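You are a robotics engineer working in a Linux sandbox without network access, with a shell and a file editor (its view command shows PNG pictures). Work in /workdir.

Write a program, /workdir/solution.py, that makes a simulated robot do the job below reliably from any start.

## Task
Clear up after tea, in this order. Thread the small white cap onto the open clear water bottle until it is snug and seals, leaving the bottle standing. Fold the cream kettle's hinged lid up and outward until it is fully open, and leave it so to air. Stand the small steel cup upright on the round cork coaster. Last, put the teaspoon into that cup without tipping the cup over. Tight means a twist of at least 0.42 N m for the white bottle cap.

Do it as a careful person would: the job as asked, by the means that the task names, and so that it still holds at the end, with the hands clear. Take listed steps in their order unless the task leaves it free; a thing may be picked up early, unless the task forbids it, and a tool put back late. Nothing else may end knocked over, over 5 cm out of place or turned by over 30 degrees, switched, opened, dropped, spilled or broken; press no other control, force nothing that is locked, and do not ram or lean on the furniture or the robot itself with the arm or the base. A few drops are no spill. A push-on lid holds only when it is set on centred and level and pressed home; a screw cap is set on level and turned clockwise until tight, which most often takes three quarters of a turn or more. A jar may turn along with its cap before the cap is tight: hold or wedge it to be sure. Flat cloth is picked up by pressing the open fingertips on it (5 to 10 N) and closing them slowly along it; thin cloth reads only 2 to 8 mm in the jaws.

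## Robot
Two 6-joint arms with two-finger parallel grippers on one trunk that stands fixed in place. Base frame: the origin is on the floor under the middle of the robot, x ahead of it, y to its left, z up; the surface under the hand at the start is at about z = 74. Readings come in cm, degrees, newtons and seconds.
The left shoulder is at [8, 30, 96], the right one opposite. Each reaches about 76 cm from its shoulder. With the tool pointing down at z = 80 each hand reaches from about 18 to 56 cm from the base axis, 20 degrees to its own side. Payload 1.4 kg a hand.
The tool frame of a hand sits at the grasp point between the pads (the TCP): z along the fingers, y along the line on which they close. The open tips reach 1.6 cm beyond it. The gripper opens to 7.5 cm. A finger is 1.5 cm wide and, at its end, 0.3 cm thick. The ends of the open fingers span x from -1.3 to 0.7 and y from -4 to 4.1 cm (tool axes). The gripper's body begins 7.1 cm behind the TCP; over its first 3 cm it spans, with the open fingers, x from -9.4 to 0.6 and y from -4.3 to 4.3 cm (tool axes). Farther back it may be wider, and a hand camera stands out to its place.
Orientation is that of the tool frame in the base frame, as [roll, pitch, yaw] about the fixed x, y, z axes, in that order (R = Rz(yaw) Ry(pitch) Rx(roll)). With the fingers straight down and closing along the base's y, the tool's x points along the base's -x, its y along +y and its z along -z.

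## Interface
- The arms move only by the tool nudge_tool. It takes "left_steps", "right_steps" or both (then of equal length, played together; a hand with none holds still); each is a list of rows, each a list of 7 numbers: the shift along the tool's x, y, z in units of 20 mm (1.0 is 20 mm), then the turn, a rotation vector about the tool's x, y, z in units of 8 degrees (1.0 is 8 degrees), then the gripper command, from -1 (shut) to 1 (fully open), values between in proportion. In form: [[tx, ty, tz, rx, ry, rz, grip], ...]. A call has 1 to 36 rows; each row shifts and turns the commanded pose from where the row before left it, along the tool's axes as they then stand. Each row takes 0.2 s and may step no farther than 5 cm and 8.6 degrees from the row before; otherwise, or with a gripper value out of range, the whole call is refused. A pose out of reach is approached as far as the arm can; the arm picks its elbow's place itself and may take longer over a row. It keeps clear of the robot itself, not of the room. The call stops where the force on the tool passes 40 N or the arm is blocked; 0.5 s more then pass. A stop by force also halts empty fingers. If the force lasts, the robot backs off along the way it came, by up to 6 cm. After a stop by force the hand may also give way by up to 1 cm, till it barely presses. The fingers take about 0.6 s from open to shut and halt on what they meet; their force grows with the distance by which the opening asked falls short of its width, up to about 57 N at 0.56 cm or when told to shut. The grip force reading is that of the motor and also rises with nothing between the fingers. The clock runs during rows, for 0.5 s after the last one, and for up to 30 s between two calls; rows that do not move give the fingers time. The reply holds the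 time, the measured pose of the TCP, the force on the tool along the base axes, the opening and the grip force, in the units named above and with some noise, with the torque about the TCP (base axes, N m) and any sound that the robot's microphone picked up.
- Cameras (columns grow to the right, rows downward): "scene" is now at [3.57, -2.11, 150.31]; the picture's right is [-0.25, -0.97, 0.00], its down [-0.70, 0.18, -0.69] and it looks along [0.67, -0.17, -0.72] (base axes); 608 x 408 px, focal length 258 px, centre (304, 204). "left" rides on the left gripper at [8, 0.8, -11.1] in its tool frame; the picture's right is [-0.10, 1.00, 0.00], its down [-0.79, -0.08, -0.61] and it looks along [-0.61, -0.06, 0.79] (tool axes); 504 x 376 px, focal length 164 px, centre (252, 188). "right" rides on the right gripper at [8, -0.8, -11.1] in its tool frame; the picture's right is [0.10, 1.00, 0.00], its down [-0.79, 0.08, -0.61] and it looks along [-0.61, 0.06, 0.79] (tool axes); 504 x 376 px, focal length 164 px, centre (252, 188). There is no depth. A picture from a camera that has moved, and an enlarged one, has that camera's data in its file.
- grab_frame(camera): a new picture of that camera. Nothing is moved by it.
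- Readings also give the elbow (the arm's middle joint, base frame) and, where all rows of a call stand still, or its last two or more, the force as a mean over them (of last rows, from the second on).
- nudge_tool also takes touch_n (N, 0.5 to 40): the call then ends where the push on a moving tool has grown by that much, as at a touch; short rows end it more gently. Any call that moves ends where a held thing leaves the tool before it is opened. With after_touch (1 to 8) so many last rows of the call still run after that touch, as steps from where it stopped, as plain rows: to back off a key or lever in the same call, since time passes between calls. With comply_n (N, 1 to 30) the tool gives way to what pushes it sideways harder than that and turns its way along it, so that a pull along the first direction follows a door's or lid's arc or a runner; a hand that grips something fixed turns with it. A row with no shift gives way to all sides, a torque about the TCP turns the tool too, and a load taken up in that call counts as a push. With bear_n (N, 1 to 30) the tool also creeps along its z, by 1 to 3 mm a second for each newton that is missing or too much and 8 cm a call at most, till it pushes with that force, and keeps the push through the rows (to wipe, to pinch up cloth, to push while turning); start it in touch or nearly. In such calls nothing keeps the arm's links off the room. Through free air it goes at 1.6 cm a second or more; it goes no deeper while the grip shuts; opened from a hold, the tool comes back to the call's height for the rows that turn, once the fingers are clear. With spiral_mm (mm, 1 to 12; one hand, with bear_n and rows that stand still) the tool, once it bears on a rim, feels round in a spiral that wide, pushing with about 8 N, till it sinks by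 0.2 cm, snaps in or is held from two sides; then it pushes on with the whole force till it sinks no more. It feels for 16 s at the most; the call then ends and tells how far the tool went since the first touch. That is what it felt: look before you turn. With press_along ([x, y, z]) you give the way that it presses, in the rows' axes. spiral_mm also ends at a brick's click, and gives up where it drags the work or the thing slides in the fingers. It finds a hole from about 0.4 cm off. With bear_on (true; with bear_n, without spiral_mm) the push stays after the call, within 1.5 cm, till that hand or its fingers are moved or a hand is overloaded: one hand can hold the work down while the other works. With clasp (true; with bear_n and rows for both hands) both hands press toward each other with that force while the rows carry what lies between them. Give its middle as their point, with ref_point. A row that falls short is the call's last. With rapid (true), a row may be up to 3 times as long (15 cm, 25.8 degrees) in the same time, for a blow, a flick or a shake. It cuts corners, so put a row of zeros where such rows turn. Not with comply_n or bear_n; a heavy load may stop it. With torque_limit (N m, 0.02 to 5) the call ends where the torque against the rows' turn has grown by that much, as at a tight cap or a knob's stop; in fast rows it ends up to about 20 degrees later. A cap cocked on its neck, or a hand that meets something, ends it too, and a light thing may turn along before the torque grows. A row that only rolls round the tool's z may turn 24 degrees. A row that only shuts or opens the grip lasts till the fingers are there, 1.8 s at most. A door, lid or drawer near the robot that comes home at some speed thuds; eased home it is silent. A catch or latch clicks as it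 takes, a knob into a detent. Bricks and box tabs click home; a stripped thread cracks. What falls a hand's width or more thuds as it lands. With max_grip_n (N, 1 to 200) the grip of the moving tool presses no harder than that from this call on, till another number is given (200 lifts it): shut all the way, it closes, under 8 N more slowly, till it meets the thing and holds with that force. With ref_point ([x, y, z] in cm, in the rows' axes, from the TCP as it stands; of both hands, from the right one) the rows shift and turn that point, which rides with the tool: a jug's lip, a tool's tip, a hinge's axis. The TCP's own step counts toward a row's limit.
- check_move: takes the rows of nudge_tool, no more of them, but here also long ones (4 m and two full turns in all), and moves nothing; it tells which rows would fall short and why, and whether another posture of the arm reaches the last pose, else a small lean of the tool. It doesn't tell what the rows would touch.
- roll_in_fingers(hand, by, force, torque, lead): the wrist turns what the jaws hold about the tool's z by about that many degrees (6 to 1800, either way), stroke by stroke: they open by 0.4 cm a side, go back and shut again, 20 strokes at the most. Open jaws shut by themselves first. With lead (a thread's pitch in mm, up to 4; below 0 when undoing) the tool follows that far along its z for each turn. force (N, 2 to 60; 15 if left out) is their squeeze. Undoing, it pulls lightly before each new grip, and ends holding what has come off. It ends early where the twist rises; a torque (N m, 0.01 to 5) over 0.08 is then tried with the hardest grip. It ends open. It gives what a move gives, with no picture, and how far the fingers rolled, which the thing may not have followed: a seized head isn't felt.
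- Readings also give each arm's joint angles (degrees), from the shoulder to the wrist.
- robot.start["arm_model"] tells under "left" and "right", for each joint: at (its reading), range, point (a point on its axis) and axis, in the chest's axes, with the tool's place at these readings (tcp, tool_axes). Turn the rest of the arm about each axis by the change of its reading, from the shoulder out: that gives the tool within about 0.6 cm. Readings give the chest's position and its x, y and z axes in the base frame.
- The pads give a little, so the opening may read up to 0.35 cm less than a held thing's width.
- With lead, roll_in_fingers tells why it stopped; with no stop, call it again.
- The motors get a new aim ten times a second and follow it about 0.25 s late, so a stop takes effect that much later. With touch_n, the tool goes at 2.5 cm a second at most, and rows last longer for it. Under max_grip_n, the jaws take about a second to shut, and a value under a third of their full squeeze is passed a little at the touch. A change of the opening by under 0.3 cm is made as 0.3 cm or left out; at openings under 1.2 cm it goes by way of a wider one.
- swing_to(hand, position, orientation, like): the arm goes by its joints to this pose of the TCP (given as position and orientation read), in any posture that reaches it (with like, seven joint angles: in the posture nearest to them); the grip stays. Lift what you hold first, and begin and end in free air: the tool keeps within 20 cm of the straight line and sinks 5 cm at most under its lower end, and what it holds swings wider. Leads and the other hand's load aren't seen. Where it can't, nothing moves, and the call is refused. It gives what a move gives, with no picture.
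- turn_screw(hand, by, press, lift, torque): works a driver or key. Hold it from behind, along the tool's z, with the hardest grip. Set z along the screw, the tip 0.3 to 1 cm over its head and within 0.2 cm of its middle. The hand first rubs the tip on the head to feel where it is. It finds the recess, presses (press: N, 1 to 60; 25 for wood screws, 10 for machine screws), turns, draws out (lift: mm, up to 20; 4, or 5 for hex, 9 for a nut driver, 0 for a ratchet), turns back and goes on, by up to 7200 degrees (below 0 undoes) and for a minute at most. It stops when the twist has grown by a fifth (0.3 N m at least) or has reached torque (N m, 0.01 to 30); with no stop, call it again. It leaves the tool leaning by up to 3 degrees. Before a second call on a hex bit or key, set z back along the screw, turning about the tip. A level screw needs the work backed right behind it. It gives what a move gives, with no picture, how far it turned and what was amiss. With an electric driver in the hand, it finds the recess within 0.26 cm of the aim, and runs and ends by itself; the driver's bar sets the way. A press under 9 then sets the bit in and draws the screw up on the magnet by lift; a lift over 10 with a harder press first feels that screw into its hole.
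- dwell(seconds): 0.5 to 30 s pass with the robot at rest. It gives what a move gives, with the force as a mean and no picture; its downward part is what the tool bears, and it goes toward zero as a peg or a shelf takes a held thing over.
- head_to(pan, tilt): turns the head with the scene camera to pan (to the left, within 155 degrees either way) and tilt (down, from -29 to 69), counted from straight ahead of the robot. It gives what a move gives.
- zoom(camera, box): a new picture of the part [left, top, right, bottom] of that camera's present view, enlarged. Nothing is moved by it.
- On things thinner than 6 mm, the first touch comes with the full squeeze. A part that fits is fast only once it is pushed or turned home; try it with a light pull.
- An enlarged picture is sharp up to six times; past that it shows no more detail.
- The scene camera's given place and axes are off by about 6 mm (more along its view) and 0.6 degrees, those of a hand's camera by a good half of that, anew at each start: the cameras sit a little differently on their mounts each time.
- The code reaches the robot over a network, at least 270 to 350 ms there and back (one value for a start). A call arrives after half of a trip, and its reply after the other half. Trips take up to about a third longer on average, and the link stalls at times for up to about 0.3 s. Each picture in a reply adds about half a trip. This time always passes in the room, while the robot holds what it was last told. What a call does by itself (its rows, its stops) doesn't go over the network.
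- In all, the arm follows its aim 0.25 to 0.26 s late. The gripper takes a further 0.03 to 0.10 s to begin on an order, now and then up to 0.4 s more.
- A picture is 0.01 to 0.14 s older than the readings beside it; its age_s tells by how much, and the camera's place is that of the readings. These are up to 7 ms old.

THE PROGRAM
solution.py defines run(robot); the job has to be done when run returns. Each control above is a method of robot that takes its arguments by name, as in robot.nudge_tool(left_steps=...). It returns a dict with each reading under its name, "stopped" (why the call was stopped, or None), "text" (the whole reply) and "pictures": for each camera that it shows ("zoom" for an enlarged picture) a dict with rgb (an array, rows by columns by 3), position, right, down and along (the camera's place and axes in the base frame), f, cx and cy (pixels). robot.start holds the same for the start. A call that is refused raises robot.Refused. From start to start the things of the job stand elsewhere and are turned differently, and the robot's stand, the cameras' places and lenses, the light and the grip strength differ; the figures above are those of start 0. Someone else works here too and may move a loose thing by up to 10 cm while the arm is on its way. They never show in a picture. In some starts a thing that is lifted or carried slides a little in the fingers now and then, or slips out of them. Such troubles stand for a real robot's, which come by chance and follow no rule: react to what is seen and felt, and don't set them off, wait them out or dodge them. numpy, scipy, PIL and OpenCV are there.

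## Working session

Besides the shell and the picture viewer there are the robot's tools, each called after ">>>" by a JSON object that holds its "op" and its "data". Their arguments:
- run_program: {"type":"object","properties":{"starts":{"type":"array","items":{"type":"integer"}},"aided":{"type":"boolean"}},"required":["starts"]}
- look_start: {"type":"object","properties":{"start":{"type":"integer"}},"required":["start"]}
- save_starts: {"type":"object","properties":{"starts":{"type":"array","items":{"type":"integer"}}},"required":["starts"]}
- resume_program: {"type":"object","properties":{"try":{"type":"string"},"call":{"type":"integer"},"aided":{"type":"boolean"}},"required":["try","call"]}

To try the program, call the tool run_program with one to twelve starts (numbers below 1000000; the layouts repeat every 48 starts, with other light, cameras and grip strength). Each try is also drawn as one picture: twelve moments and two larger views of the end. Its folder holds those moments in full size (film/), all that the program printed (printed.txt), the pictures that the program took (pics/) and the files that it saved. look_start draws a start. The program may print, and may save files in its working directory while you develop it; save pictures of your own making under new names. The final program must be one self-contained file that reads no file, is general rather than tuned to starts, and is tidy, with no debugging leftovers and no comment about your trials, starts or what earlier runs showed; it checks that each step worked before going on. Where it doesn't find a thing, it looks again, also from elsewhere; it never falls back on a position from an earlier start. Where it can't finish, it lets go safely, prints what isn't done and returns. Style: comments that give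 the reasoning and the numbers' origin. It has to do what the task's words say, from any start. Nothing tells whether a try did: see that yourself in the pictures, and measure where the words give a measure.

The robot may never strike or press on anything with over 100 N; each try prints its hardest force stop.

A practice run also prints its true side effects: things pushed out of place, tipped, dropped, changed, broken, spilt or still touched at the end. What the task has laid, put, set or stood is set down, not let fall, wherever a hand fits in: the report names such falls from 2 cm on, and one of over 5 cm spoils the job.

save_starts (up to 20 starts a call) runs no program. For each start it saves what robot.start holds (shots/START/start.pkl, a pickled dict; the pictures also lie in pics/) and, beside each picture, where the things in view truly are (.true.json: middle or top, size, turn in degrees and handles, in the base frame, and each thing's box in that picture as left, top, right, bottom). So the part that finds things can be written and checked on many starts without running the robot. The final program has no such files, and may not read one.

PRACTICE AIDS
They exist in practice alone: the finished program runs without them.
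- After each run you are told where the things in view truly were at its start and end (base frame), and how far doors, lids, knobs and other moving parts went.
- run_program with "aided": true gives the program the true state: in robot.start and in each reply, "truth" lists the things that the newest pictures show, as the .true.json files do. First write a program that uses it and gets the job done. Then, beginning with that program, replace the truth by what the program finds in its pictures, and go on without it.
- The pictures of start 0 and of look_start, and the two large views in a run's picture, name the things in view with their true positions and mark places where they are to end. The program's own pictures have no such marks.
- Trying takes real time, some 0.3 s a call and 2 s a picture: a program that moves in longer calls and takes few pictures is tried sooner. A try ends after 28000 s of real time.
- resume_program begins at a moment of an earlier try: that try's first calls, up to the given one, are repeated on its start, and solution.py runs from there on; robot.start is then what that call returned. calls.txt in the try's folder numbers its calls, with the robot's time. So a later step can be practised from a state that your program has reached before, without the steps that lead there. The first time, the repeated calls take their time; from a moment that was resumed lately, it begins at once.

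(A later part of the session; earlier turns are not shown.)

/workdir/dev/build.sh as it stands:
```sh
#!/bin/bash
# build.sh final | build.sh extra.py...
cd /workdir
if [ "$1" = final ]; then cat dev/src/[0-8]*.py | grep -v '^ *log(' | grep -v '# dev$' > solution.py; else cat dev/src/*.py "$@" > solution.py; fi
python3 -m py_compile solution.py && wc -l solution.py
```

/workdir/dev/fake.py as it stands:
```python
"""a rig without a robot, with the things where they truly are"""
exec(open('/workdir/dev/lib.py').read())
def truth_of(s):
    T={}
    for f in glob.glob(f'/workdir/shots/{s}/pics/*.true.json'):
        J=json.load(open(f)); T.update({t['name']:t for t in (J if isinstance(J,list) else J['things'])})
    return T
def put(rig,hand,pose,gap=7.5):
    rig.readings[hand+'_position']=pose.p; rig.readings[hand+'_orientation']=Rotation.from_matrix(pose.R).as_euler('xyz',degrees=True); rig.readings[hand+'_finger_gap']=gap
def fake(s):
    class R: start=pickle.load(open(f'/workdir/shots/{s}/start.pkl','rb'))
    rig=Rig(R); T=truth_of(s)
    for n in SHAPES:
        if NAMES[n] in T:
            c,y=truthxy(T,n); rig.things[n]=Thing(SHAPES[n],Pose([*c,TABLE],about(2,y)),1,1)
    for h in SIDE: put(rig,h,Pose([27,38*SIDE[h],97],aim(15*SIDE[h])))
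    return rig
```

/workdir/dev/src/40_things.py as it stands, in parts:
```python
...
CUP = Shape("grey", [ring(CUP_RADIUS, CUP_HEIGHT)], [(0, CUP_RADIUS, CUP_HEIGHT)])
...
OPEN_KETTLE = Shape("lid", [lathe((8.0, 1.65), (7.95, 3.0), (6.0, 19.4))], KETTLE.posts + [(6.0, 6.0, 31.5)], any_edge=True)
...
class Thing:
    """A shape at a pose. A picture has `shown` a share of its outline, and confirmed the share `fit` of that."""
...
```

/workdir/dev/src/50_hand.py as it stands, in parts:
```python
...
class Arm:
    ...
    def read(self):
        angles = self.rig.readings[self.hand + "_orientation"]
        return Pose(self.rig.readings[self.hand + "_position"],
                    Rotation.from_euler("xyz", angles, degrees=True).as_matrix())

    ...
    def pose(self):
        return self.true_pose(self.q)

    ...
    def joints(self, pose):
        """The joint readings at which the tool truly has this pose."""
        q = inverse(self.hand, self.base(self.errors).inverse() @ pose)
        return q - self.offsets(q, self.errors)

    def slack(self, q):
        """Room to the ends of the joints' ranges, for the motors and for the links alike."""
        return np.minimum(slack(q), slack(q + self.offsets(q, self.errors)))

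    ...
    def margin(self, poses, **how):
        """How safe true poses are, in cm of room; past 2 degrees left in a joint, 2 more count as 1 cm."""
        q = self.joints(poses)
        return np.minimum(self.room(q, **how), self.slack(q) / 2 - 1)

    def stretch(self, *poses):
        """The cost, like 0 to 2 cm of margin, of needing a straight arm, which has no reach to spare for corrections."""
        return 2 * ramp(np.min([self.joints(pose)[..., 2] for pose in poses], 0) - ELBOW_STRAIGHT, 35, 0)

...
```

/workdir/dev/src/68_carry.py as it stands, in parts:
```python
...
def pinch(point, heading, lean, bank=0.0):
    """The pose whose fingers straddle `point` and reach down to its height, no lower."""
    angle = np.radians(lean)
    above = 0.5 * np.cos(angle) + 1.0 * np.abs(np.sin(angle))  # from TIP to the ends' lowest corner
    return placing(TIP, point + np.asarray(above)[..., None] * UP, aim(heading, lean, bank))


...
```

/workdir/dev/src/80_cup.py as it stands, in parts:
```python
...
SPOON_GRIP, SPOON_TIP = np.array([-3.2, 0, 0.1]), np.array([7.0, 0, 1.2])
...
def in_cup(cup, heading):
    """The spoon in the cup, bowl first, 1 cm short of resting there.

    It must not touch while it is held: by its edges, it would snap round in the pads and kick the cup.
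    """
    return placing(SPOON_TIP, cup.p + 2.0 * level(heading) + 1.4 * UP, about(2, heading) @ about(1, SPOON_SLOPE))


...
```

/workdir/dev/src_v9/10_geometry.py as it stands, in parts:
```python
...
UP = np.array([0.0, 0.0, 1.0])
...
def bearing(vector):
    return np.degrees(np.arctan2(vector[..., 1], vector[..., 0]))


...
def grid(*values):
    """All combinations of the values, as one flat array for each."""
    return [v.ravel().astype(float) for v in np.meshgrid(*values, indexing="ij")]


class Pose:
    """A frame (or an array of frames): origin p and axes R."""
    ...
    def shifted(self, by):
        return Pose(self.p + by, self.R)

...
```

```bash
cd /workdir && cat dev/src/70_bottle.py dev/src/75_kettle.py
```

```text
# ---------------------------------------------------------------------------- step 1: the cap

CAP_LEANS = np.arange(0, 56, 5.0)
CAP_WIDTHS = (4.0, 4.5)  # the opening reads 4.2 on the cap, and less on the bare neck
CAP_GAP = 5.6  # the jaws' opening when they pass round the cap
NECK_SEARCH = [np.zeros(3), *0.45 * level([180, 0, 60, 240, 120, 300]), *0.8 * level([150, 330, 210, 30, 90, 270])]
CAP_TWIST = 0.72  # N m: the 0.42 that are asked, up to 0.15 of joint friction in the reading, and as much to spare


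def on_cap(rig, heading, lean):
    """The left hand's grip on the cap while that is on the neck."""
    return pinch(rig.things["bottle"].p + CAP_SEAT * UP, heading, lean)


def plan_sweeps(rig, holder):
    """For each of CAP_LEANS, the first and last heading of the left hand's widest sweep round the neck."""
    headings = np.arange(120, -150, -5.0)
    lean, heading = grid(CAP_LEANS, headings)
    poses = on_cap(rig, heading, lean)
    margins = [rig.arms["left"].margin(poses.shifted(up * UP), gap=CAP_GAP, but=["bottle", "cap"], other_arm=holder)
               for up in (-0.3, 3.2)]
    sweeps = np.zeros((len(CAP_LEANS), 2))
    for k, free in enumerate((np.minimum(*margins) > 0.5).reshape(len(CAP_LEANS), -1)):
        runs = np.flatnonzero(np.diff(np.r_[0, free, 0])).reshape(-1, 2)
        if len(runs):
            first, end = runs[np.diff(runs).argmax()]
            spare = max(0, end - first - 25) // 2  # 120 degrees are enough
            sweeps[k] = headings[first + spare], headings[end - 1 - spare]
    return sweeps


def plan_cap(rig, holder):
    """The cost of the best way to take the cap and turn it, and that way: heading, lean, first and last heading.

    The hand keeps its lean from the table to the neck, which keeps the cap level. A sweep has to
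    exceed the 20 degrees or so by which the arm winds up against a tight cap.
    """
    heading, lean = grid(range(-120, 121, 10), CAP_LEANS)
    first, last = np.resize(plan_sweeps(rig, holder), (len(lean), 2)).T
    margin = 2.0 * (first - last >= 35)
    cost = 0.015 * lean + 100 / np.maximum(first - last, 1) + 0.002 * np.abs(heading)
    if rig.cap == "off":
        arm, grips = rig.arms["left"], pinch(rig.things["cap"].p + 0.2 * UP, heading, lean)
        cost += 0.4 * arm.stretch(grips)
        for above in (grips, grips.shifted(6 * UP)):
            margin = np.minimum(margin, arm.margin(above, gap=6.5, but=["cap"], touch=["table"], other_arm=holder))
    cost = np.where(margin > 0.3, cost - margin, np.inf)
    return cost.min(), np.column_stack([heading, lean, first, last])[cost.argmin()]


def plan_hold(rig):
    """The right hand's grip on the bottle that leaves the left one the most room, and the left one's way.

    The hand lies nearly level: steeper, its body would meet the bottle. Its camera then hangs
    below it, which keeps the grip high, just under the bottle's shoulder.
    """
    arm = rig.arms["right"]
    heading, lean, spare = grid(range(-10, 130, 8), (79, 85, 91), (1.0, 1.8))
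    height = 10.7 * np.sin(np.radians(lean)) - 11.9 * np.cos(np.radians(lean)) + spare
    grips = placing([-0.3, 0, 0.7], rig.things["bottle"].p + height[:, None] * UP, aim(heading, lean))
    margin = np.minimum.reduce([arm.margin(grips.shifted(-back * level(heading)), gap=OPEN, but=but)
                                for back, but in ((0, ["bottle"]), (3.5, ["bottle"]), (7, []))])
    cost, cap_ways = np.full(len(margin), np.inf), {}
    for k in np.flatnonzero(margin > 0.3):
        cost[k], cap_ways[k] = plan_cap(rig, arm.balls(arm.joints(grips[k]), gap=6.7))
    k = best_of(np.minimum(margin, 1.2), cost, "hold the bottle and cap it")
    log("hold", heading[k], lean[k], height[k].round(1), margin[k].round(2), cost[k].round(2), "cap", cap_ways[k])
    return grips[k], cap_ways[k]


def hold_bottle(rig, grip):
    """Takes the bottle by its body where it stands, so that it can't turn with the cap.

    The open jaws pass it with 3 mm a side. The calibration is less sure than that for a level hand,
    so the last word on the grip is with the hand's own camera.
    """
    arm, ahead = rig.arms["right"], level(heading_of(grip.R))
    arm.jaws(OPEN)
    arm.travel(grip.shifted(-7 * ahead))
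    grip = grip.shifted(look_again(rig, "bottle", ["scene"]).p)
    arm.reach(grip.shifted(-4 * ahead))
    rig.picture("right")
    axes = np.array([ahead, np.cross(UP, ahead), UP])
    ways = np.block([[axes * [[1], [1], [0.7]], 0 * axes], [0 * axes[:2], 1.5 * axes[:2]]])
    seen = rig.look("bottle", "right", ways=ways, reach=0.8, any_edge=True)
    log("hand sees bottle", axes @ (seen.pose.at(11 * UP) - rig.things["bottle"].pose.at(11 * UP)), turn_of(seen.pose.R @ rig.things["bottle"].pose.R.T), seen.fit, seen.shown, tr("water bottle"))
    if seen.is_there:
        grip = seen.pose @ rig.things["bottle"].pose.inverse() @ grip
        arm.reach(grip.shifted(-4 * ahead))
    elif np.linalg.norm(look_again(rig, "bottle", ["scene"]).p) > 0.3:
        raise Setback("the bottle isn't before the fingers")
    arm.engaged = True
    arm.reach(grip, step=0.6, within=0.2)
    arm.jaws(0, squeeze=40)
    if arm.gap < 6.2:
        raise Setback("the bottle isn't between the fingers")
    # The grip shifts and tilts the bottle a little; it is the neck's place that counts from here on.
    now = rig.look("bottle", ways=np.diag([0.5, 0.5, 0, 1.0, 1.0, 0]))
    log("held bottle", rig.things["bottle"].p, now.pose.at([0, 0, BOTTLE_HEIGHT]), now.fit, now.shown, tr("water bottle"))
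    if now.is_there and now.fit > 0.8:
        rig.things["bottle"].pose = Pose([*now.pose.at([0, 0, BOTTLE_HEIGHT])[:2], TABLE], np.eye(3))


def feel_onto_neck(arm, mouth, heading):
    """Sets the cap on the neck's mouth and circles it there under 3 N. True if it drops over the neck.

    Twisting it to and fro keeps it from sticking. That has to end soon after the drop, as a twist
    back past the thread's start takes the bottle along.
    """
    def over(height, angle=0.0):
        aside = 0.3 * ramp(angle, 0, 90) * level(angle)
        return arm.load.upright(mouth + aside + height * UP, heading + 12 * (level(1.5 * angle)[0] - 1))

    def has_dropped():
        return arm.pose.at(arm.load.held.p)[2] < mouth[2] - 0.5

    arm.reach(over(0.5), within=0.15)
    arm.slide(over(-0.2), step=0.3)
    for end in range(60, 481, 60):
        arm.follow([arm.joints(over(-0.2, angle)) for angle in range(end - 45, end + 1, 15)], push=[0, 0, -3, 0, 0, 0])
        log("  ring", end, arm.pose.at(arm.load.held.p) - mouth)
        if has_dropped():
            break
    arm.slide(arm.load.upright(mouth - 1.3 * UP, heading_of(arm.pose.R)), step=0.3)
    log("seat", end, arm.pose.at(arm.load.held.p) - mouth)
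    if has_dropped():
        return True
    arm.slide(over(1.3), step=0.6)
    return False


def set_cap_on(rig, heading, lean, first):
    """Brings the cap onto the neck. It has about 1 mm of play, less than the sight's error, so it has to be felt on.

    In circles wider than a few millimetres it only sticks to the rim; so it is lifted and tried a little aside.
    """
    arm, mouth = rig.arms["left"], rig.things["bottle"].p + BOTTLE_HEIGHT * UP
    take(rig, arm, "cap", pinch(rig.things["cap"].p + 0.2 * UP, heading, lean), 6.5, CAP_WIDTHS, squeeze=45)
    arm.travel(arm.load.upright(mouth + 2 * UP, first))
    see_load(rig, arm)
    if not any(feel_onto_neck(arm, mouth + offset, first) for offset in NECK_SEARCH):
        raise Setback("the cap doesn't go over the neck")
    arm.load, rig.cap, rig.cap_turn = None, "on", 0.0
    rig.things["bottle"].shape = CAPPED_BOTTLE
    arm.let_go(CAP_GAP)


def stroke(rig, lean, start, end):
    """Takes the cap at the heading `start` and turns it toward `end`. Returns the turn, and whether it got tight.

    The twist rises by up to 0.1 N m a degree once the cap is home, and from about 1.1 N m the cap would roll
    out of the fingers. So it is read after each piece of the stroke, and the pieces shrink as it nears its mark.
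    """
    arm = rig.arms["left"]

    def sweep(start, end, step):
        return arm.joints(on_cap(rig, np.linspace(start, end, int(abs(end - start) / step) + 2), lean))[1:]

    arm.glide(sweep(heading_of(arm.pose.R), start, 6))
    arm.reach(on_cap(rig, start, lean))
    arm.jaws(0, squeeze=45)
    if arm.gap < CAP_WIDTHS[0]:
        rig.cap = "off"
        raise Setback("the cap isn't on the neck")
    way, heading, twist = np.sign(end - start), start, 0.0
    push = [0, 0, -3, 0, 0, 0] if way < 0 else None  # 3 N help the thread to take
    while (end - heading) * way > 1 and twist < CAP_TWIST + 0.15 * (way > 0):
        piece = way * min(max((CAP_TWIST + 0.2 - twist) / 0.1, 2), abs(end - heading))
        if arm.follow(sweep(heading, heading + piece, 3), push=push):
            raise Setback("the left hand lost its hold on the cap")
        heading, twist = heading + piece, -way * arm.torque[2]
    turn = abs(wrap(heading_of(arm.pose.R) - start))
    log("stroke", way, turn, twist, arm.pose.p - on_cap(rig, heading_of(arm.pose.R), lean).p, arm.gap, tr("water bottle", "white bottle cap"))
    arm.let_go(CAP_GAP)
    return turn, twist >= CAP_TWIST


def tighten(rig, lean, first, last):
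    """Turns the cap clockwise till it is tight. One high twist may be a snag, so a new grip has to meet it at once, too."""
    was_tight = False
    while rig.cap_turn < 900:
        turn, is_tight = stroke(rig, lean, first, last)
        if is_tight and was_tight and turn < 35:
            return
        rig.cap_turn, was_tight = rig.cap_turn + turn, is_tight
    rig.cap_turn = 0.0
    raise Setback("the cap turns without getting tight")


def cap_bottle(rig):
    """The right hand holds the bottle; the left one sets the cap on and screws it tight."""
    arm = rig.arms["left"]
    rig.locate("bottle")
    if rig.cap == "off":
        try:
            rig.locate("cap")
        except Setback:
            rig.cap = "on"  # having slipped, it may lie on the neck; the fingers will tell
            raise
    grip, (heading, lean, first, last) = plan_hold(rig)
    hold_bottle(rig, grip)
    if rig.cap == "off":
        set_cap_on(rig, heading, lean, first)
    else:
        arm.jaws(CAP_GAP)
        arm.travel(on_cap(rig, first, lean).shifted(3.2 * UP))
        arm.engaged = True
    # The thread is some 450 degrees long. A cap that jams much sooner may sit cocked, and is started anew.
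    tighten(rig, lean, first, last)
    if rig.cap_turn < 400:
        for _ in range(int(rig.cap_turn / (first - last)) + 2):
            stroke(rig, lean, last, first)
        rig.cap_turn = 0.0
        tighten(rig, lean, first, last)
    rig.cap = "tight"
    arm.withdraw()


def is_capped(rig):
    """The cap was felt to be tight, and the bottle is seen standing."""
    return rig.cap == "tight" and rig.locate("bottle").is_there


# ---------------------------------------------------------------------------- step 2: the kettle

LID_OPEN = 82.0
RIM = 19.6  # the height of the spout's rim
LID_PLATE = np.maximum(ring(5.7, 0, -6.2), [-10.5, -9, 0])  # in the lid's frame: a disc with a straight front edge
LOWER_FACE, TIP_TOP = np.array([0.65, 0, 0.3]), np.array([-0.8, 0, 1.6])  # on the shut fingers, in tool axes


def lid_frame(kettle, angle):
    """The lid's frame, with its origin on the hinge."""
    return kettle.pose @ Pose(HINGE, about(1, angle))


def on_knob(kettle, heading, lean, angle=0.0):
    """The grip on the knob at a lid angle. The knob pivots between the pads, so the hand keeps its lean."""
    lid = lid_frame(kettle, angle)
    return placing([-0.5, 0, 0.3], lid.at(KNOB - HINGE + 0.1 * UP), lid.R @ aim(heading, lean) @ about(1, -angle))


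def on_spout(kettle, side, heading, lean):
    """Shut fingers that lie across the rim of the spout's left or right wall, clear of the lid."""
    return kettle.pose @ placing(LOWER_FACE, [-6.9, 1.7 * side, RIM], aim(heading, lean))


def under_lid(kettle, side, heading, lean, depth):
    """Shut fingers that reach in over the rim, `depth` past the lid's front edge."""
    return kettle.pose @ placing(TIP_TOP, [-3.6, 2.6 * side, RIM + 2.3] + depth * level(heading), aim(heading, lean))


def on_underside(kettle, heading, lean, angle):
    """Shut fingers whose tips touch the lid's underside at a lid angle: on its middle line, or the kettle would swivel."""
    return placing(TIP_TOP, lid_frame(kettle, angle).at([-7.0, 0, -1.05]), kettle.pose.R @ aim(heading, lean))


def plan_lid(rig):
    """The hand that works the lid, and heading and lean for each of the two hands' parts."""
    kettle = rig.things["kettle"]
    arm = min(rig.arms.values(), key=lambda arm: np.linalg.norm(kettle.p - ARM_BASE[arm.hand]))
    helper, side = rig.arms[OTHER[arm.hand]], SIDE[arm.hand]
    far = (np.full((1, 3), 1e3), np.zeros(1))

    def choose(who, poses, gap, cost, other_arms, what, leans=range(58, 92, 4)):
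        heading, lean = grid(-SIDE[who.hand] * np.arange(-20, 76, 5.0), leans)
        way = poses(heading, lean)
        margin = np.min([who.margin(pose, gap=gap, touch=["kettle"], other_arm=other)
                         for pose in way for other in other_arms], 0)
        k = best_of(margin, cost(heading, lean) + who.stretch(*way), what)
        log(what, who.hand, heading[k], lean[k], margin[k].round(2))
        return heading[k], lean[k]

    knob = choose(arm, lambda h, l: [on_knob(kettle, h, l, a) for a in (0, 30)], 5.0,
                  lambda h, l: 0.03 * np.abs(l - 70) + 0.02 * np.abs(h + 25 * side), [far], "take the knob")
    holding = [arm.balls(arm.joints(on_knob(kettle, *knob, a)), gap=2.3) for a in (0, 28)]
    press = choose(helper, lambda h, l: [on_spout(kettle, -side, h, l)], 0.0,
                   lambda h, l: 0.02 * np.abs(l - 78) + 0.01 * np.abs(h - 45 * side), holding[:1], "press")
    prop = choose(helper, lambda h, l: [under_lid(kettle, -side, h, l, d) for d in (-2, 2)], 0.0,
                  lambda h, l: 0.03 * np.abs(l - 86) + 0.01 * np.abs(h - 40 * side), holding[1:], "prop")
    push = choose(arm, lambda h, l: [under_lid(kettle, side, h, l, 2)] + [on_underside(kettle, h, l, a) for a in (50, 90)],
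                  0.0, lambda h, l: 0.03 * np.abs(l - 82) + 0.01 * np.abs(h + 25 * side), [far], "push", range(78, 92, 4))
    return arm, helper, knob, press, prop, push


def tug_lid(arm, helper, knob, spout):
    """Frees the lid from its catch, which may take more than the kettle weighs: the helper holds the kettle down.

    The arm is a soft spring out here, and a steady pull would fling it up when the catch gives.
    So it tugs, a little harder each time, and falls back to 3 N. True if the lid came up.
    With the kettle's own 15 N, a press of 17 N outweighs any catch; much more would count as a blocked arm.
    """
    q, helper_q = arm.joints(knob), helper.joints(spout)
    height, press = arm.pose.p[2], 0.0

    def press_with(force):
        steps = int(abs(force - press) / 1.5) + 2
        if helper.send([helper.pushing(helper_q, -f * UP) for f in np.linspace(press, force, steps)[1:]]):
            raise Setback("the kettle can't be held down")
        return force

    for pull in np.arange(6, 33, 2.0):
        press = press_with(min(0.8 * pull, 17.0))
        tug = np.r_[np.linspace(3, pull, 5)[1:], np.linspace(pull, 3, 4)[1:]]
        stopped = arm.send([arm.pushing(q, f * UP) for f in tug], rapid=True)
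        log("tug", pull, arm.pose.p[2] - height, arm.gap, stopped)
        if stopped or arm.gap < 1.5:
            raise Setback("the knob slipped from the fingers")
        if arm.pose.p[2] > height + 1.8:
            break
    press_with(0.0)
    helper.slide(spout.shifted(0.8 * UP))
    return arm.pose.p[2] > height + 1.0


def lift_lid(rig, arm, helper, knob, press, prop):
    """Lifts the lid by its knob till the helper's fingers fit under it, and leaves it lying on them."""
    side = SIDE[arm.hand]
    grip = on_knob(rig.things["kettle"], *knob)
    arm.jaws(5.0)
    arm.travel(grip.shifted(UP - 4 * grip.R[:, 2]))
    look_again(rig, "kettle", ["scene"], ways=SHIFTED)  # the hand hides the handle, which shows the turn
    kettle = rig.things["kettle"]
    grip, spout = on_knob(kettle, *knob), on_spout(kettle, -side, *press)
    arm.engaged = True
    arm.reach(grip, step=0.6, within=0.25)
    arm.jaws(0, squeeze=200)
    if not 1.7 < arm.gap < 2.8:
        raise Setback("the knob isn't between the fingers")
    helper.jaws(0)
    helper.travel(spout.shifted(1.5 * UP - 4 * spout.R[:, 2]))
    helper.engaged = True
    helper.reach(spout.shifted(0.6 * UP), step=0.6, within=0.25)
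    if not tug_lid(arm, helper, grip, spout):
        raise Setback("the kettle's lid doesn't give")
    arm.slide(*[on_knob(kettle, *knob, angle) for angle in (20, 24, 28)], step=0.6)
    helper.reach(under_lid(kettle, -side, *prop, -2.5), within=0.3)
    helper.slide(under_lid(kettle, -side, *prop, 2), step=0.6)
    arm.withdraw(5.0)


def see_lid(rig):
    """The lid's angle, by the dark plate that the head sees above a raised lid's hinge; 0 if there is none."""
    kettle = rig.locate("kettle")
    view = rig.close_up("scene", kettle.pose.at(lathe((8, 18), (8, 32))))
    (angles, turns), scores = grid(range(62, 92, 2), range(-14, 15, 2)), []  # the work may have turned the kettle a little
    for angle, turn in zip(angles, turns):
        lid = lid_frame(kettle, angle).swung(kettle.p, about(2, turn))
        points, normals = outline(view, [lid.at(LID_PLATE)], 0.3)
        inside, outside = (sample(view.tint[..., 2], view.project(points + way * normals)) for way in (-0.3, 0.3))
        scores.append(ramp(outside - inside, 0, 0.6).mean())
    log("lid", angles[np.argmax(scores)], max(scores), tr("kettle", "kettle lid"))
    return angles[np.argmax(scores)] * (max(scores) > 0.55)  # a raised lid scores about 0.9, a shut one 0.3


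def open_kettle(rig):
    """One hand lifts the lid by its knob, the other props it, and the first pushes it up from below.

    The hand can't follow the knob all the way: it ends up behind the lid, out of reach. Short of
    about 70 degrees the lid would fall shut again.
    """
    rig.spot("kettle")
    is_shut = see_lid(rig) == 0
    arm, helper, knob, press, prop, push = plan_lid(rig)
    if is_shut:
        lift_lid(rig, arm, helper, knob, press, prop)
    kettle, side = rig.things["kettle"], SIDE[arm.hand]
    arm.jaws(0)
    (arm.reach if is_shut else arm.travel)(under_lid(kettle, side, *push, -3.5))
    arm.engaged = True
    arm.slide(under_lid(kettle, side, *push, 2), step=0.6)
    if is_shut:
        helper.withdraw()
    kettle.shape = OPEN_KETTLE
    # The 5 degrees past the lid's stop are taken up by the soft joints.
    arm.slide(*[on_underside(kettle, *push, angle) for angle in np.linspace(40, LID_OPEN + 5, 12)], step=0.6)
    arm.withdraw()


def is_open(rig):
    seen_open = see_lid(rig) >= LID_OPEN - 6  # the sight is good to some 3 degrees
    rig.things["kettle"].shape = OPEN_KETTLE if seen_open else KETTLE
    return seen_open
```

```bash
cd /workdir && cat dev/src/80_cup.py dev/src/85_run.py dev/src/90_debug.py
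```

```text
# ---------------------------------------------------------------------------- step 3: the cup

WALL_RADIUS, WALL_FLARE = 3.55, 5.0  # of the cup's wall, 2 cm under its rim
THIN = (0.25, 1.3)  # the opening reads 0.5 to 0.75 on the cup's wall and on the spoon's handle


def on_wall(place, heading, lean, side):
    """The grip on the left or right wall of a cup that stands at `place`; the jaws don't span the whole cup.

    They reach 2.2 cm down the wall. So that the cup doesn't swing round, the middle of all that touches it
    has to lie at its side: that is 0.6 cm before the ends of upright pads, and 0.4 cm behind those of leaning ones.
    """
    aside = WALL_RADIUS * side[:, None] * level(heading + 90)
    ahead = (ramp(lean, 0, 30) - 0.6)[:, None] * level(heading)
    return pinch(place + aside + ahead + (CUP_HEIGHT - 2.2) * UP, heading, lean, -side * WALL_FLARE)


def plan_cup(rig):
    """The arm and its grip on the cup, and the turn to give the cup on its way to the coaster."""
    cup, goal = rig.things["cup"].p, rig.things["coaster"].p + COASTER_HEIGHT * UP
    heading, lean, side, turn = grid(range(-120, 121, 15), range(0, 46, 5), (-1, 1), range(-90, 91, 15))
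    grips, ends = on_wall(cup, heading, lean, side), on_wall(goal, heading + turn, lean, side)
    arms = list(rig.arms.values())
    margin = np.array([np.min([arm.margin(poses.shifted(up * UP), gap=3.0, but=["cup"])
                               for poses in (grips, ends) for up in (0, 6)], 0) for arm in arms])
    cost = np.array([arm.stretch(grips, ends) for arm in arms]) + 0.03 * lean + 0.003 * (np.abs(turn) + np.abs(heading))
    which, k = np.unravel_index(best_of(margin, cost, "take the cup to the coaster"), margin.shape)
    log("cup plan", arms[which].hand, heading[k], lean[k], side[k], turn[k], margin[which, k])
    return arms[which], grips[k], turn[k]


def stand_cup(rig):
    """Carries the cup by its wall, a few centimetres over the table, and sets it on the coaster's middle."""
    has_spoon = is_in_cup(rig)  # if the cup is pushed off later on, the handle is in the way and rides along
    arm, grip, turn = plan_cup(rig)
    take(rig, arm, "cup", grip, 3.0, THIN, squeeze=25)
    if has_spoon:
        del rig.things["spoon"]
    goal = Pose(rig.things["coaster"].p + COASTER_HEIGHT * UP, about(2, turn) @ arm.load.home.R)
    arm.travel((goal @ arm.load.held.inverse()).shifted(3 * UP))
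    goal = goal.shifted(look_again(rig, "coaster", [arm.hand, "scene"]).p)
    see_load(rig, arm)
    set_down(rig, arm, goal)
    rig.spot("cup", arm.hand)


def is_on_coaster(rig):
    """The cup's rim is seen level, and its foot (3.1 in radius) lies well within the coaster (5.0)."""
    return np.linalg.norm((rig.locate("cup").p - rig.locate("coaster").p)[:2]) < 1.5


# ---------------------------------------------------------------------------- step 4: the spoon

SPOON_GRIP, SPOON_TIP = np.array([-3.2, 0, 0.1]), np.array([7.0, 0, 1.2])
SPOON_SLOPE = 44.0  # a little steeper than it comes to rest, from the bottom's corner over the rim
# At rest it slopes by 40 degrees, and only its handle shows. The origin is under the middle of the cup.
SPOON_AT_REST = placing([0, 0, 0.7], [-2.95, 0, 4.85], about(1, 40))
LEANING_SPOON = Shape("other", [SPOON_AT_REST.at(SPOON.pieces[0]), SPOON_AT_REST.at(mirrored([-4, 0.42, 0.6], [-0.8, 0.32, 0.9]))],
                      [(-5.0, 1.5, 7.5), (-7.5, 1.5, 9.6)], is_round=False, any_edge=True)


def in_cup(cup, heading):
    """The spoon in the cup, bowl first, 1 cm short of resting there.

    It must not touch while it is held: by its edges, it would snap round in the pads and kick the cup.
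    """
    return placing(SPOON_TIP, cup.p + 2.0 * level(heading) + 1.4 * UP, about(2, heading) @ about(1, SPOON_SLOPE))


def plan_spoon(rig):
    """The arm and its grip across the spoon's handle, and the heading that the spoon gets in the cup."""
    spoon, cup = rig.locate("spoon"), rig.things["cup"]
    about_face, lean, heading = grid((0, 180), range(-40, 46, 5), range(-180, 180, 15))
    on_handle = pinch(SPOON_GRIP, about_face, lean)
    grips, ends = spoon.pose @ on_handle, in_cup(cup, heading) @ on_handle
    arms = list(rig.arms.values())
    margin = np.array([np.min([arm.margin(poses.shifted(up * UP), gap=3.0, but=["spoon"], touch=["table", touched])
                               for poses, touched in ((grips, "coaster"), (ends, "cup")) for up in (0, 6)], 0)
                       for arm in arms])
    cost = np.array([arm.stretch(grips, ends) + 0.003 * np.abs(arm.joints(grips) - arm.joints(ends)).max(-1)
                     for arm in arms]) + 0.03 * np.abs(lean)
    which, k = np.unravel_index(best_of(margin, cost, "take the spoon to the cup"), margin.shape)
    log("spoon plan", arms[which].hand, about_face[k], lean[k], heading[k], margin[which, k])
    return arms[which], grips[k], heading[k]


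def put_spoon(rig):
    """Lowers the spoon over the middle of the cup and lays it against the rim, so that it has no way to fall."""
    arm, grip, heading = plan_spoon(rig)
    take(rig, arm, "spoon", grip, 3.0, THIN, squeeze=25)
    back = 2 * UP - 1.5 * level(heading)
    arm.travel((in_cup(rig.things["cup"], heading) @ arm.load.held.inverse()).shifted(back + 4 * UP))
    look_again(rig, "cup", [arm.hand, "scene"])
    see_load(rig, arm)
    end = in_cup(rig.things["cup"], heading) @ arm.load.held.inverse()
    arm.reach(end.shifted(back), step=0.8, within=0.2)
    arm.slide(end, step=0.3)
    arm.withdraw(2.5)
    rig.things["spoon"] = Thing(LEANING_SPOON, Pose(rig.things["cup"].p, about(2, heading)))


def is_in_cup(rig):
    """The spoon's handle is seen leaning out over the cup's rim, on whichever side."""
    cup, spoon = rig.locate("cup"), rig.things.get("spoon")
    if rig.is_known("spoon") and spoon.shape is SPOON and spoon.shown > 0.8:
        return False
    view = rig.close_up("scene", cup.pose.at(lathe((9, 4), (9, 11))))

    def score(handle):
        points, normals = outline(view, handle.pieces(), 0.25)
        return handle.fit * sample(view.colours["other"], view.project(points - 0.25 * normals)).mean()

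    guesses = [Thing(LEANING_SPOON, Pose(cup.p, about(2, heading))) for heading in range(0, 360, 5)]
    handle = max((guess.fitted(view, np.diag([0.8, 0.8, 0.3, 3, 3, 10]), 0.6) for guess in guesses), key=score)
    log("handle", bearing(handle.pose.R[:, 0]), score(handle), handle.shown, tr("teaspoon"))
    is_seen = score(handle) > 0.83  # a handle scores about 0.95, other edges up to 0.75
    if is_seen:
        rig.things["spoon"] = handle
    elif spoon and spoon.shape is LEANING_SPOON:
        del rig.things["spoon"]
    return is_seen


# ---------------------------------------------------------------------------- the job

Step = namedtuple("Step", "name do holds")
STEPS = (Step("screw the cap onto the bottle", cap_bottle, is_capped),
         Step("open the kettle's lid", open_kettle, is_open),
         Step("stand the cup on the coaster", stand_cup, is_on_coaster),
         Step("put the spoon into the cup", put_spoon, is_in_cup))
ROUNDS = 16  # one for each step, one for the last check, and the rest for setbacks


def get_bearings(rig):
    """Calibrates and finds all things, as they are in the way of the steps that don't need them."""
    rig.calibrate()
    for name in SHAPES:
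        with suppress(Setback):
            rig.locate(name)


def recover(rig):
    """Lets what may have fallen come to rest, and sees what has changed before the arms move."""
    rig.call("dwell", seconds=1.0)
    rig.survey()


def give_up(rig):
    """Clears the hands. A load that can't be put back is lowered till it meets something."""
    with suppress(Setback):
        clear_hands(rig)
    for arm in rig.arms.values():
        with suppress(Setback):
            if arm.load:
                arm.slide(arm.pose.shifted((TABLE - arm.pose.p[2]) * UP), step=0.5, touch_n=10)
            if arm.engaged:
                arm.withdraw(min(arm.gap + 2.4, OPEN))


def run(robot):
    """In each round the hands are cleared, the steps are checked in order, and the first that doesn't hold is done."""
    rig = Rig(robot)
    to_do, troubled = STEPS, False
    for rounds_left in reversed(range(ROUNDS)):
        try:
            if not rig.things:
                get_bearings(rig)
            elif troubled:
                recover(rig)
            troubled = False
            clear_hands(rig)
            rig.survey()
            to_do = list(STEPS)
            while to_do and to_do[0].holds(rig):
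                to_do.pop(0)
            if not to_do:
                print("All is done.")
                return
            if rounds_left:
                log("STEP", to_do[0].name)
                to_do[0].do(rig)
        except Setback as setback:
            print(f"Setback: {setback}.")
            log("SETBACK", setback)
            troubled = True
    give_up(rig)
    print(f"Not done: {'; '.join(step.name for step in to_do)}.")

# ---- dev only
import pickle as _pk, time as _time
_LOG = open('log.txt', 'w'); _REC = []; _TRUTH = {}; _STATE = {'n': 0, 'rig': None}
np.set_printoptions(suppress=True, linewidth=170, precision=2)
def log(*a): print(*[round(float(x), 2) if isinstance(x, (float, np.floating)) else x for x in a], file=_LOG, flush=True)
_call, _picture, _init = Rig.call, Rig.picture, Rig.__init__
def _dinit(self, robot):
    _STATE['rig'] = self
    for t in robot.start.get('truth', []): _TRUTH[t['name']] = t
    _init(self, robot)
def _dcall(self, name, **k):
    r = _call(self, name, **k); _STATE['n'] += 1
    for t in r.get('truth', []): _TRUTH[t['name']] = t
    if 'left_position' in r:
        for h in ('left', 'right'):
            if h + '_steps' in k or k.get('hand') == h:
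                extra = '|'.join(l for l in r['text'].split('\n') if not l.startswith(('left_', 'right_', 'chest', 'head', 'time', 'left joints', 'right joints')))
                P = self.arms[h].pose
                log(f"  #{_STATE['n']} {r['time_s']} {h[0]} n={len(k.get(h + '_steps', []))}", P.p, 'F', r[h + '_force'], 'T', r[h + '_ft_torque'], 'g', r[h + '_finger_gap'], r[h + '_finger_force'], {a: b for a, b in k.items() if not a.endswith('_steps')} or '', extra[:330])
    return r
def _dpicture(self, camera, box=None):
    v = _picture(self, camera, box)
    import sys
    fr = sys._getframe(1); names = []
    while fr and len(names) < 6: names.append(fr.f_code.co_name); fr = fr.f_back
    _close()
    _REC.append(dict(n=_STATE['n'], cam=camera, view=v, by=names, truth=dict(_TRUTH), zoom=box is not None,
                     arms={h: (a.pose.p, a.pose.R, a.gap, a.q) for h, a in self.arms.items()}))
    return v
def _close():
    if _REC and 'view' in _REC[-1]:
        d = _REC[-1]; v = d.pop('view')
        d.update(f=v.f, centre=v.centre, pose=(v.pose.p, v.pose.R), given=(v.given.p, v.given.R), wood=v.wood_tint, seen=cv2.imencode('.png', np.uint8(v.seen))[1])
Rig.call, Rig.picture, Rig.__init__ = _dcall, _dpicture, _dinit
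_fitted=Thing.fitted
def _dfitted(self,v,*a,**k):
    t=_fitted(self,v,*a,**k); d=_REC[-1]
    if d.get('view') is v and t.fit > d.get('fit', -1) + 0.1:
        p,n,o,_=t.edges(v,0.25,k.get('any_edge',False) or t.shape.any_edge); d['draw']=(v.project(p),v.project((p+n*o[:,None])[o<9])); d['note']=f'{t.fit:.2f} {t.shown:.2f}'; d['thing']=(t.p,t.pose.R); d['fit']=t.fit; d['guess']=(self.p,self.pose.R)
        d['name']=[n for n,s in SHAPES.items() if s is t.shape or (n=='kettle' and t.shape is OPEN_KETTLE) or (n=='spoon' and t.shape is LEANING_SPOON) or (n=='bottle' and t.shape is CAPPED_BOTTLE)][0]
    return t
Thing.fitted=_dfitted
def dump():
    _close(); rig = _STATE['rig']
    _pk.dump(dict(rec=_REC, errors={h: a.errors for h, a in rig.arms.items()}, head=rig.head_error, chart=rig.chart and [np.float16(c) for c in rig.chart]), open('rec.pkl', 'wb'))
def tr(*names): return ' '.join(f"{n}:{_TRUTH[n]['centre']} y{_TRUTH[n].get('yaw')} t{_TRUTH[n].get('tilt')}" for n in names if n in _TRUTH)
NAMES={'kettle':'kettle','bottle':'water bottle','coaster':'coaster','cup':'steel cup','spoon':'teaspoon','cap':'white bottle cap'}
_run = run
def run(robot):
    try: _run(robot)
    finally: dump()
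```

```bash
cd /workdir && cat dev/t18.py && dev/build.sh && time python3 dev/t18.py 2>&1 | grep -i "spoon plan\|^start\|^[0-9]" | head -80
```

```text
"""all plans offline; argv[1] = number of random moves (0: layouts as they are)"""
exec(open('/workdir/dev/fake.py').read())
OUT=[]
def log(*a): OUT.append(' '.join(str(round(float(x),1)) if isinstance(x,(float,np.floating)) else str(x) for x in a))
def plans(rig):
    grip,w=plan_hold(rig)
    rig.things.pop('cap'); plan_lid(rig); rig.things['kettle'].shape=OPEN_KETTLE
    plan_cup(rig); rig.things['cup']=Thing(CUP,Pose(rig.things['coaster'].p+0.6*UP,np.eye(3))); plan_spoon(rig)
if __name__=='__main__':
  for s in range(36):
    rig=fake(s); OUT.clear(); t=time.time()
    try: plans(rig); print(s,OUT[0],'| lid',[o.split()[-1] for o in OUT[1:5]],'|',OUT[5][9:],'|',OUT[6][11:],round(time.time()-t,1))
    except Setback as e: print(s,e,OUT)
1819 solution.py
0 hold 94.0 85.0 11.4 0.9 -0.7 cap [   0.   20.    0. -100.] | lid ['3.3', '0.9', '2.1', '2.0'] | right -60.0 0.0 -1.0 0.0 2.1 | left 180.0 25.0 -180.0 2.2 3.0
1 hold 22.0 79.0 10.0 1.6 -1.1 cap [ 60.   0.  85. -40.] | lid ['3.3', '0.9', '2.5', '2.0'] | right -30.0 0.0 -1.0 0.0 2.4 | right 180.0 0.0 -90.0 3.1 4.8
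2 hold 54.0 91.0 12.7 0.9 -0.3 cap [-30.  40.  20. -75.] | lid ['3.3', '0.9', '1.9', '2.0'] | right -15.0 0.0 -1.0 0.0 2.9 | right 0.0 0.0 105.0 2.1 4.0
3 hold 78.0 85.0 11.4 1.2 -0.8 cap [  50.    5.  -40. -145.] | lid ['3.3', '0.8', '2.2', '2.2'] | right -30.0 0.0 -1.0 0.0 2.9 | right 180.0 0.0 150.0 3.1 3.3
4 hold 38.0 79.0 10.0 1.6 -1.1 cap [-40.   0. 100. -25.] | lid ['3.3', '0.9', '2.5', '2.0'] | left 30.0 0.0 1.0 45.0 2.3 | left 180.0 -5.0 75.0 2.0 4.1
5 hold 30.0 79.0 10.0 1.2 -1.2 cap [  0.   0.  85. -40.] | lid ['3.3', '0.9', '2.5', '2.0'] | right 0.0 0.0 1.0 45.0 2.3 | left 180.0 0.0 90.0 2.5 2.7
6 hold 62.0 91.0 12.7 1.5 -0.8 cap [-10.  25.  35. -90.] | lid ['2.9', '0.7', '2.1', '1.7'] | right -45.0 0.0 -1.0 0.0 2.9 | right 0.0 0.0 135.0 2.1 5.8
7 hold 46.0 91.0 12.7 1.5 -0.8 cap [-30.  15.  30. -95.] | lid ['3.3', '0.9', '2.5', '2.0'] | right 60.0 0.0 1.0 60.0 2.9 | right 180.0 0.0 -105.0 0.8 6.1
8 hold 14.0 91.0 12.7 1.3 0.7 cap [-70.  35. -15. -65.] | lid ['3.3', '0.9', '2.5', '2.0'] | right -30.0 0.0 -1.0 0.0 2.6 | left 180.0 0.0 90.0 2.5 2.8
9 hold 6.0 79.0 10.0 1.2 -1.0 cap [ 60.   0.  70. -55.] | lid ['3.3', '0.9', '2.5', '2.0'] | right 0.0 0.0 1.0 0.0 2.4 | left 180.0 0.0 105.0 3.0 3.2
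10 hold 38.0 91.0 12.7 1.2 0.2 cap [-50.  40.   5. -60.] | lid ['3.3', '0.9', '2.5', '2.0'] | right 0.0 0.0 1.0 75.0 2.9 | left 180.0 0.0 90.0 1.7 3.9
11 hold 22.0 79.0 10.0 1.4 -1.1 cap [-50.   0.  85. -40.] | lid ['3.3', '0.9', '2.5', '2.0'] | right 0.0 0.0 1.0 15.0 2.5 | left 180.0 0.0 90.0 3.1 3.5
12 hold 46.0 91.0 12.7 0.9 0.3 cap [-60.  40.  10. -55.] | lid ['3.3', '0.9', '2.5', '2.0'] | right -75.0 0.0 -1.0 0.0 2.9 | right 180.0 0.0 -105.0 2.8 2.9
13 hold 78.0 91.0 12.7 1.5 -0.8 cap [  0.  25.  35. -85.] | lid ['2.9', '0.7', '2.1', '1.7'] | right -15.0 25.0 -1.0 0.0 2.7 | right 180.0 5.0 -120.0 1.7 5.5
14 hold 22.0 79.0 10.0 1.6 -1.0 cap [ 80.   0.  85. -40.] | lid ['3.3', '0.9', '2.5', '2.0'] | right -30.0 0.0 -1.0 0.0 2.9 | right 0.0 5.0 150.0 2.6 5.2
15 hold 14.0 91.0 12.7 1.5 0.5 cap [-50.  20.  -5. -95.] | lid ['3.3', '0.9', '2.5', '2.0'] | right 30.0 0.0 1.0 0.0 2.9 | right 0.0 0.0 -60.0 3.0 6.0
16 hold 22.0 79.0 10.0 1.6 -1.0 cap [ 80.   0.  85. -40.] | lid ['3.3', '0.9', '2.5', '2.0'] | right -60.0 0.0 -1.0 0.0 2.5 | right 180.0 0.0 -105.0 3.1 4.9
17 hold 102.0 85.0 11.4 1.0 -1.1 cap [   0.    5.  -15. -140.] | lid ['3.3', '0.9', '2.5', '2.0'] | right -30.0 0.0 -1.0 0.0 2.2 | right 0.0 0.0 120.0 2.6 1.8
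18 hold 102.0 91.0 12.7 1.0 1.0 cap [-70.  50.  25. -90.] | lid ['3.3', '0.9', '2.5', '1.7'] | right -45.0 0.0 -1.0 0.0 2.9 | right 180.0 0.0 150.0 3.1 5.1
19 hold 78.0 91.0 12.7 0.9 -0.8 cap [  0.  20.  30. -85.] | lid ['3.3', '0.9', '2.0', '2.0'] | right 0.0 0.0 1.0 75.0 2.9 | right 180.0 0.0 -90.0 1.2 4.1
20 hold 70.0 85.0 11.4 0.9 -0.3 cap [   0.   30.  -20. -100.] | lid ['3.3', '0.7', '2.4', '2.0'] | right -45.0 0.0 -1.0 0.0 2.8 | right 180.0 0.0 120.0 2.4 2.4
21 hold 86.0 91.0 12.7 1.1 -1.0 cap [ 10.  10.  30. -90.] | lid ['3.2', '0.8', '2.2', '2.0'] | right -60.0 0.0 -1.0 15.0 2.9 | right 180.0 0.0 -105.0 2.1 3.2
22 hold 54.0 91.0 12.7 1.2 -0.6 cap [-10.  30.  25. -80.] | lid ['3.3', '0.8', '1.7', '2.0'] | right -15.0 0.0 -1.0 0.0 2.0 | right 180.0 0.0 -105.0 2.6 3.5
23 hold 38.0 91.0 12.7 1.5 0.1 cap [-40.  40.   5. -65.] | lid ['3.3', '0.9', '2.4', '2.0'] | right -45.0 0.0 -1.0 0.0 2.3 | right 0.0 0.0 135.0 2.9 3.8
24 hold 78.0 91.0 12.7 1.5 -0.9 cap [  0.  20.  35. -85.] | lid ['3.3', '0.9', '2.2', '2.0'] | right -45.0 0.0 -1.0 0.0 2.2 | left 180.0 0.0 165.0 3.1 4.4
25 hold 14.0 91.0 12.7 1.1 0.6 cap [-60.  35. -15. -65.] | lid ['3.3', '0.9', '2.5', '2.0'] | right -60.0 0.0 -1.0 0.0 2.4 | right 180.0 0.0 120.0 2.1 2.8
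26 hold 118.0 79.0 10.0 1.5 -1.0 cap [   0.   10.   -5. -120.] | lid ['3.3', '0.9', '2.5', '2.0'] | right 0.0 15.0 -1.0 0.0 2.5 | right 180.0 5.0 -105.0 2.9 2.1
27 hold 6.0 79.0 10.0 1.6 0.5 cap [ 50.   5.  65. -55.] | lid ['3.3', '0.9', '2.5', '2.0'] | right -15.0 0.0 -1.0 0.0 2.7 | right 0.0 0.0 105.0 3.0 4.3
28 hold 110.0 85.0 11.4 1.1 -1.1 cap [   0.    5.  -10. -130.] | lid ['3.3', '0.9', '2.5', '2.0'] | right 0.0 0.0 1.0 45.0 2.9 | right 180.0 15.0 -105.0 2.1 1.9
29 hold 54.0 79.0 10.0 1.3 -1.1 cap [  0.   0. 100. -15.] | lid ['3.3', '0.9', '2.5', '2.0'] | right 60.0 0.0 1.0 30.0 2.9 | right 180.0 0.0 -75.0 1.9 3.1
30 hold 70.0 91.0 12.7 1.5 -0.4 cap [-60.  40.  35. -75.] | lid ['3.3', '0.9', '2.0', '2.0'] | right 0.0 0.0 -1.0 0.0 2.9 | right 180.0 0.0 -105.0 2.8 4.2
31 hold 78.0 91.0 12.7 1.5 -0.9 cap [  0.  15.  35. -80.] | lid ['3.3', '0.8', '2.5', '2.0'] | right -30.0 0.0 -1.0 0.0 2.6 | right 0.0 0.0 120.0 2.3 4.3
32 hold 54.0 91.0 12.7 0.9 0.2 cap [-50.  40.  15. -50.] | lid ['3.3', '0.9', '2.0', '2.0'] | right -60.0 0.0 -1.0 0.0 2.9 | right 180.0 25.0 -90.0 2.0 3.7
33 hold 38.0 79.0 10.0 1.3 -1.0 cap [ 80.   0.  95. -30.] | lid ['3.3', '0.9', '2.5', '2.0'] | right -60.0 0.0 -1.0 0.0 2.0 | left 180.0 0.0 90.0 2.7 2.7
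34 hold 30.0 91.0 12.7 1.5 -0.1 cap [-50.  10.  50. -75.] | lid ['3.3', '0.9', '2.5', '2.0'] | right -60.0 0.0 -1.0 0.0 2.3 | left 180.0 0.0 105.0 2.6 5.2
35 hold 110.0 85.0 11.4 0.8 -1.1 cap [   0.    5.  -10. -130.] | lid ['3.3', '0.9', '2.5', '2.0'] | right -15.0 0.0 -1.0 0.0 2.4 | left 180.0 30.0 75.0 1.9 1.7
real	2m17.426s
user	2m6.935s
sys	0m7.607s
```

```bash
cd /workdir && cat > dev/t44.py <<'E'
exec(open('/workdir/dev/fake.py').read())
def log(*a): pass
for s in (7,19,10,13):
    rig=fake(s); rig.things.pop('cap'); rig.things['kettle'].shape=OPEN_KETTLE
    rig.things['cup']=Thing(CUP,Pose(rig.things['coaster'].p+0.6*UP,np.eye(3)))
    spoon,cup=rig.things['spoon'],rig.things['cup']
    about_face, lean, heading = grid((0, 180), range(-40, 46, 5), range(-180, 180, 15))
    on_handle = pinch(SPOON_GRIP, about_face, lean)
    grips, ends = spoon.pose @ on_handle, in_cup(cup, heading) @ on_handle
    print(s,'spoon',spoon.p,bearing(spoon.pose.R[:,0]).round(),'cup',cup.p)
    for arm in rig.arms.values():
        ms=[arm.margin(poses.shifted(up * UP), gap=3.0, but=["spoon"], touch=["table", touched]) for poses, touched in ((grips, "coaster"), (ends, "cup")) for up in (0, 6)]
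        m=np.min(ms,0); st=arm.stretch(grips,ends); c=st+0.003*np.abs(arm.joints(grips) - arm.joints(ends)).max(-1)+0.03*np.abs(lean)
        sc=np.where(m>0.3,np.minimum(m,2)-c,-9)
        for k in np.argsort(-sc)[:4]:
            if sc[k]>-9: print('  ',arm.hand,about_face[k],lean[k],heading[k],'m',np.round([x[k] for x in ms],1),'st',st[k].round(2),'sc',sc[k].round(2),'slack',arm.slack(arm.joints(grips[k])).round(1),arm.slack(arm.joints(ends[k])).round(1))
E
python3 dev/t44.py
```

```text
7 spoon [ 30.5 -10.5  74. ] -151.0 cup [54.8 -2.4 74.6]
   left 180.0 25.0 -150.0 m [3.3 3.5 1.1 1.1] st 0.0 sc 0.21 slack 29.6 25.1
   left 180.0 30.0 -150.0 m [2.8 2.8 1.2 1.2] st 0.0 sc 0.17 slack 27.6 20.9
   left 180.0 20.0 -150.0 m [3.4 4.5 0.9 0.9] st 0.11 sc 0.11 slack 31.6 25.2
   left 180.0 30.0 105.0 m [2.8 2.8 1.3 1.3] st 0.0 sc 0.09 slack 27.6 41.3
   right 180.0 0.0 -105.0 m [3.1 9.1 0.8 1.4] st 0.0 sc 0.69 slack 51.9 33.0
   right 180.0 0.0 -120.0 m [3.1 9.1 0.7 0.9] st 0.0 sc 0.6 slack 51.9 40.8
   right 180.0 5.0 -90.0 m [3.2 8.  0.9 1.3] st 0.0 sc 0.58 slack 59.4 27.0
   right 180.0 5.0 -120.0 m [3.2 8.  0.8 0.8] st 0.0 sc 0.56 slack 59.4 49.7
19 spoon [39.5 -9.9 74. ] -146.0 cup [ 54.4 -10.   74.6]
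   left 180.0 30.0 120.0 m [3.5 6.2 1.7 1.7] st 0.25 sc 0.25 slack 22.6 54.6
   left 180.0 25.0 120.0 m [3.5 5.6 1.4 1.4] st 0.3 sc 0.12 slack 21.8 50.2
   left 180.0 25.0 135.0 m [3.5 5.6 1.4 1.4] st 0.3 sc 0.12 slack 21.8 53.5
   left 180.0 20.0 135.0 m [3.4 4.3 1.3 1.3] st 0.39 sc 0.05 slack 20.2 47.7
   right 180.0 0.0 -90.0 m [2.6 6.1 1.2 1.7] st 0.0 sc 0.99 slack 38.2 36.2
   right 180.0 0.0 -105.0 m [2.6 6.1 1.1 1.1] st 0.0 sc 0.97 slack 38.2 48.0
   right 180.0 -5.0 -90.0 m [2.  5.6 1.3 2. ] st 0.0 sc 0.92 slack 28.6 31.2
   right 180.0 5.0 -90.0 m [3.2 6.4 1.2 1.5] st 0.0 sc 0.82 slack 47.1 40.6
10 spoon [29.   2.5 74. ] 52.0 cup [50.5 -4.1 74.6]
   left 180.0 0.0 90.0 m [2.7 3.4 1.7 2.1] st 0.0 sc 1.5 slack 50.9 27.4
   left 180.0 10.0 90.0 m [3.3 4.8 1.9 2. ] st 0.0 sc 1.44 slack 46.7 43.1
   left 180.0 5.0 90.0 m [3.2 4.1 1.7 2. ] st 0.0 sc 1.44 slack 48.8 36.0
   left 180.0 15.0 90.0 m [3.3 5.5 1.9 1.9] st 0.0 sc 1.29 slack 44.6 40.6
   right 0.0 0.0 135.0 m [3.1 6.1 1.5 1.5] st 0.0 sc 1.18 slack 48.6 22.2
   right 0.0 -5.0 135.0 m [3.2 7.2 1.5 1.5] st 0.0 sc 1.06 slack 40.5 23.1
   right 0.0 5.0 135.0 m [2.8 5.1 1.4 1.4] st 0.0 sc 1.0 slack 56.4 21.3
   right 0.0 -10.0 135.0 m [3.3 8.3 1.5 1.5] st 0.0 sc 0.88 slack 32.3 24.0
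13 spoon [34.1 -7.1 74. ] -164.0 cup [57.  -1.2 74.6]
   left 180.0 25.0 -150.0 m [3.5 6.2 2.1 2.1] st 0.0 sc 1.14 slack 49.4 26.6
   left 180.0 10.0 -165.0 m [3.3 8.  1.4 1.4] st 0.0 sc 0.97 slack 38.9 27.3
   left 180.0 15.0 -165.0 m [3.3 8.2 1.5 1.5] st 0.0 sc 0.93 slack 42.7 36.1
   left 180.0 30.0 -150.0 m [3.5 5.4 1.9 2.2] st 0.0 sc 0.88 slack 49.3 22.7
   right 180.0 5.0 -120.0 m [3.2 8.2 1.7 2. ] st 0.0 sc 1.43 slack 52.3 37.0
   right 180.0 10.0 -120.0 m [3.3 8.9 1.8 1.9] st 0.0 sc 1.4 slack 59.9 45.9
   right 180.0 0.0 -120.0 m [3.1 7.1 1.6 2.1] st 0.1 sc 1.39 slack 44.6 25.2
   right 180.0 5.0 -105.0 m [3.2 8.2 1.7 2. ] st 0.03 sc 1.32 slack 52.3 26.5
```

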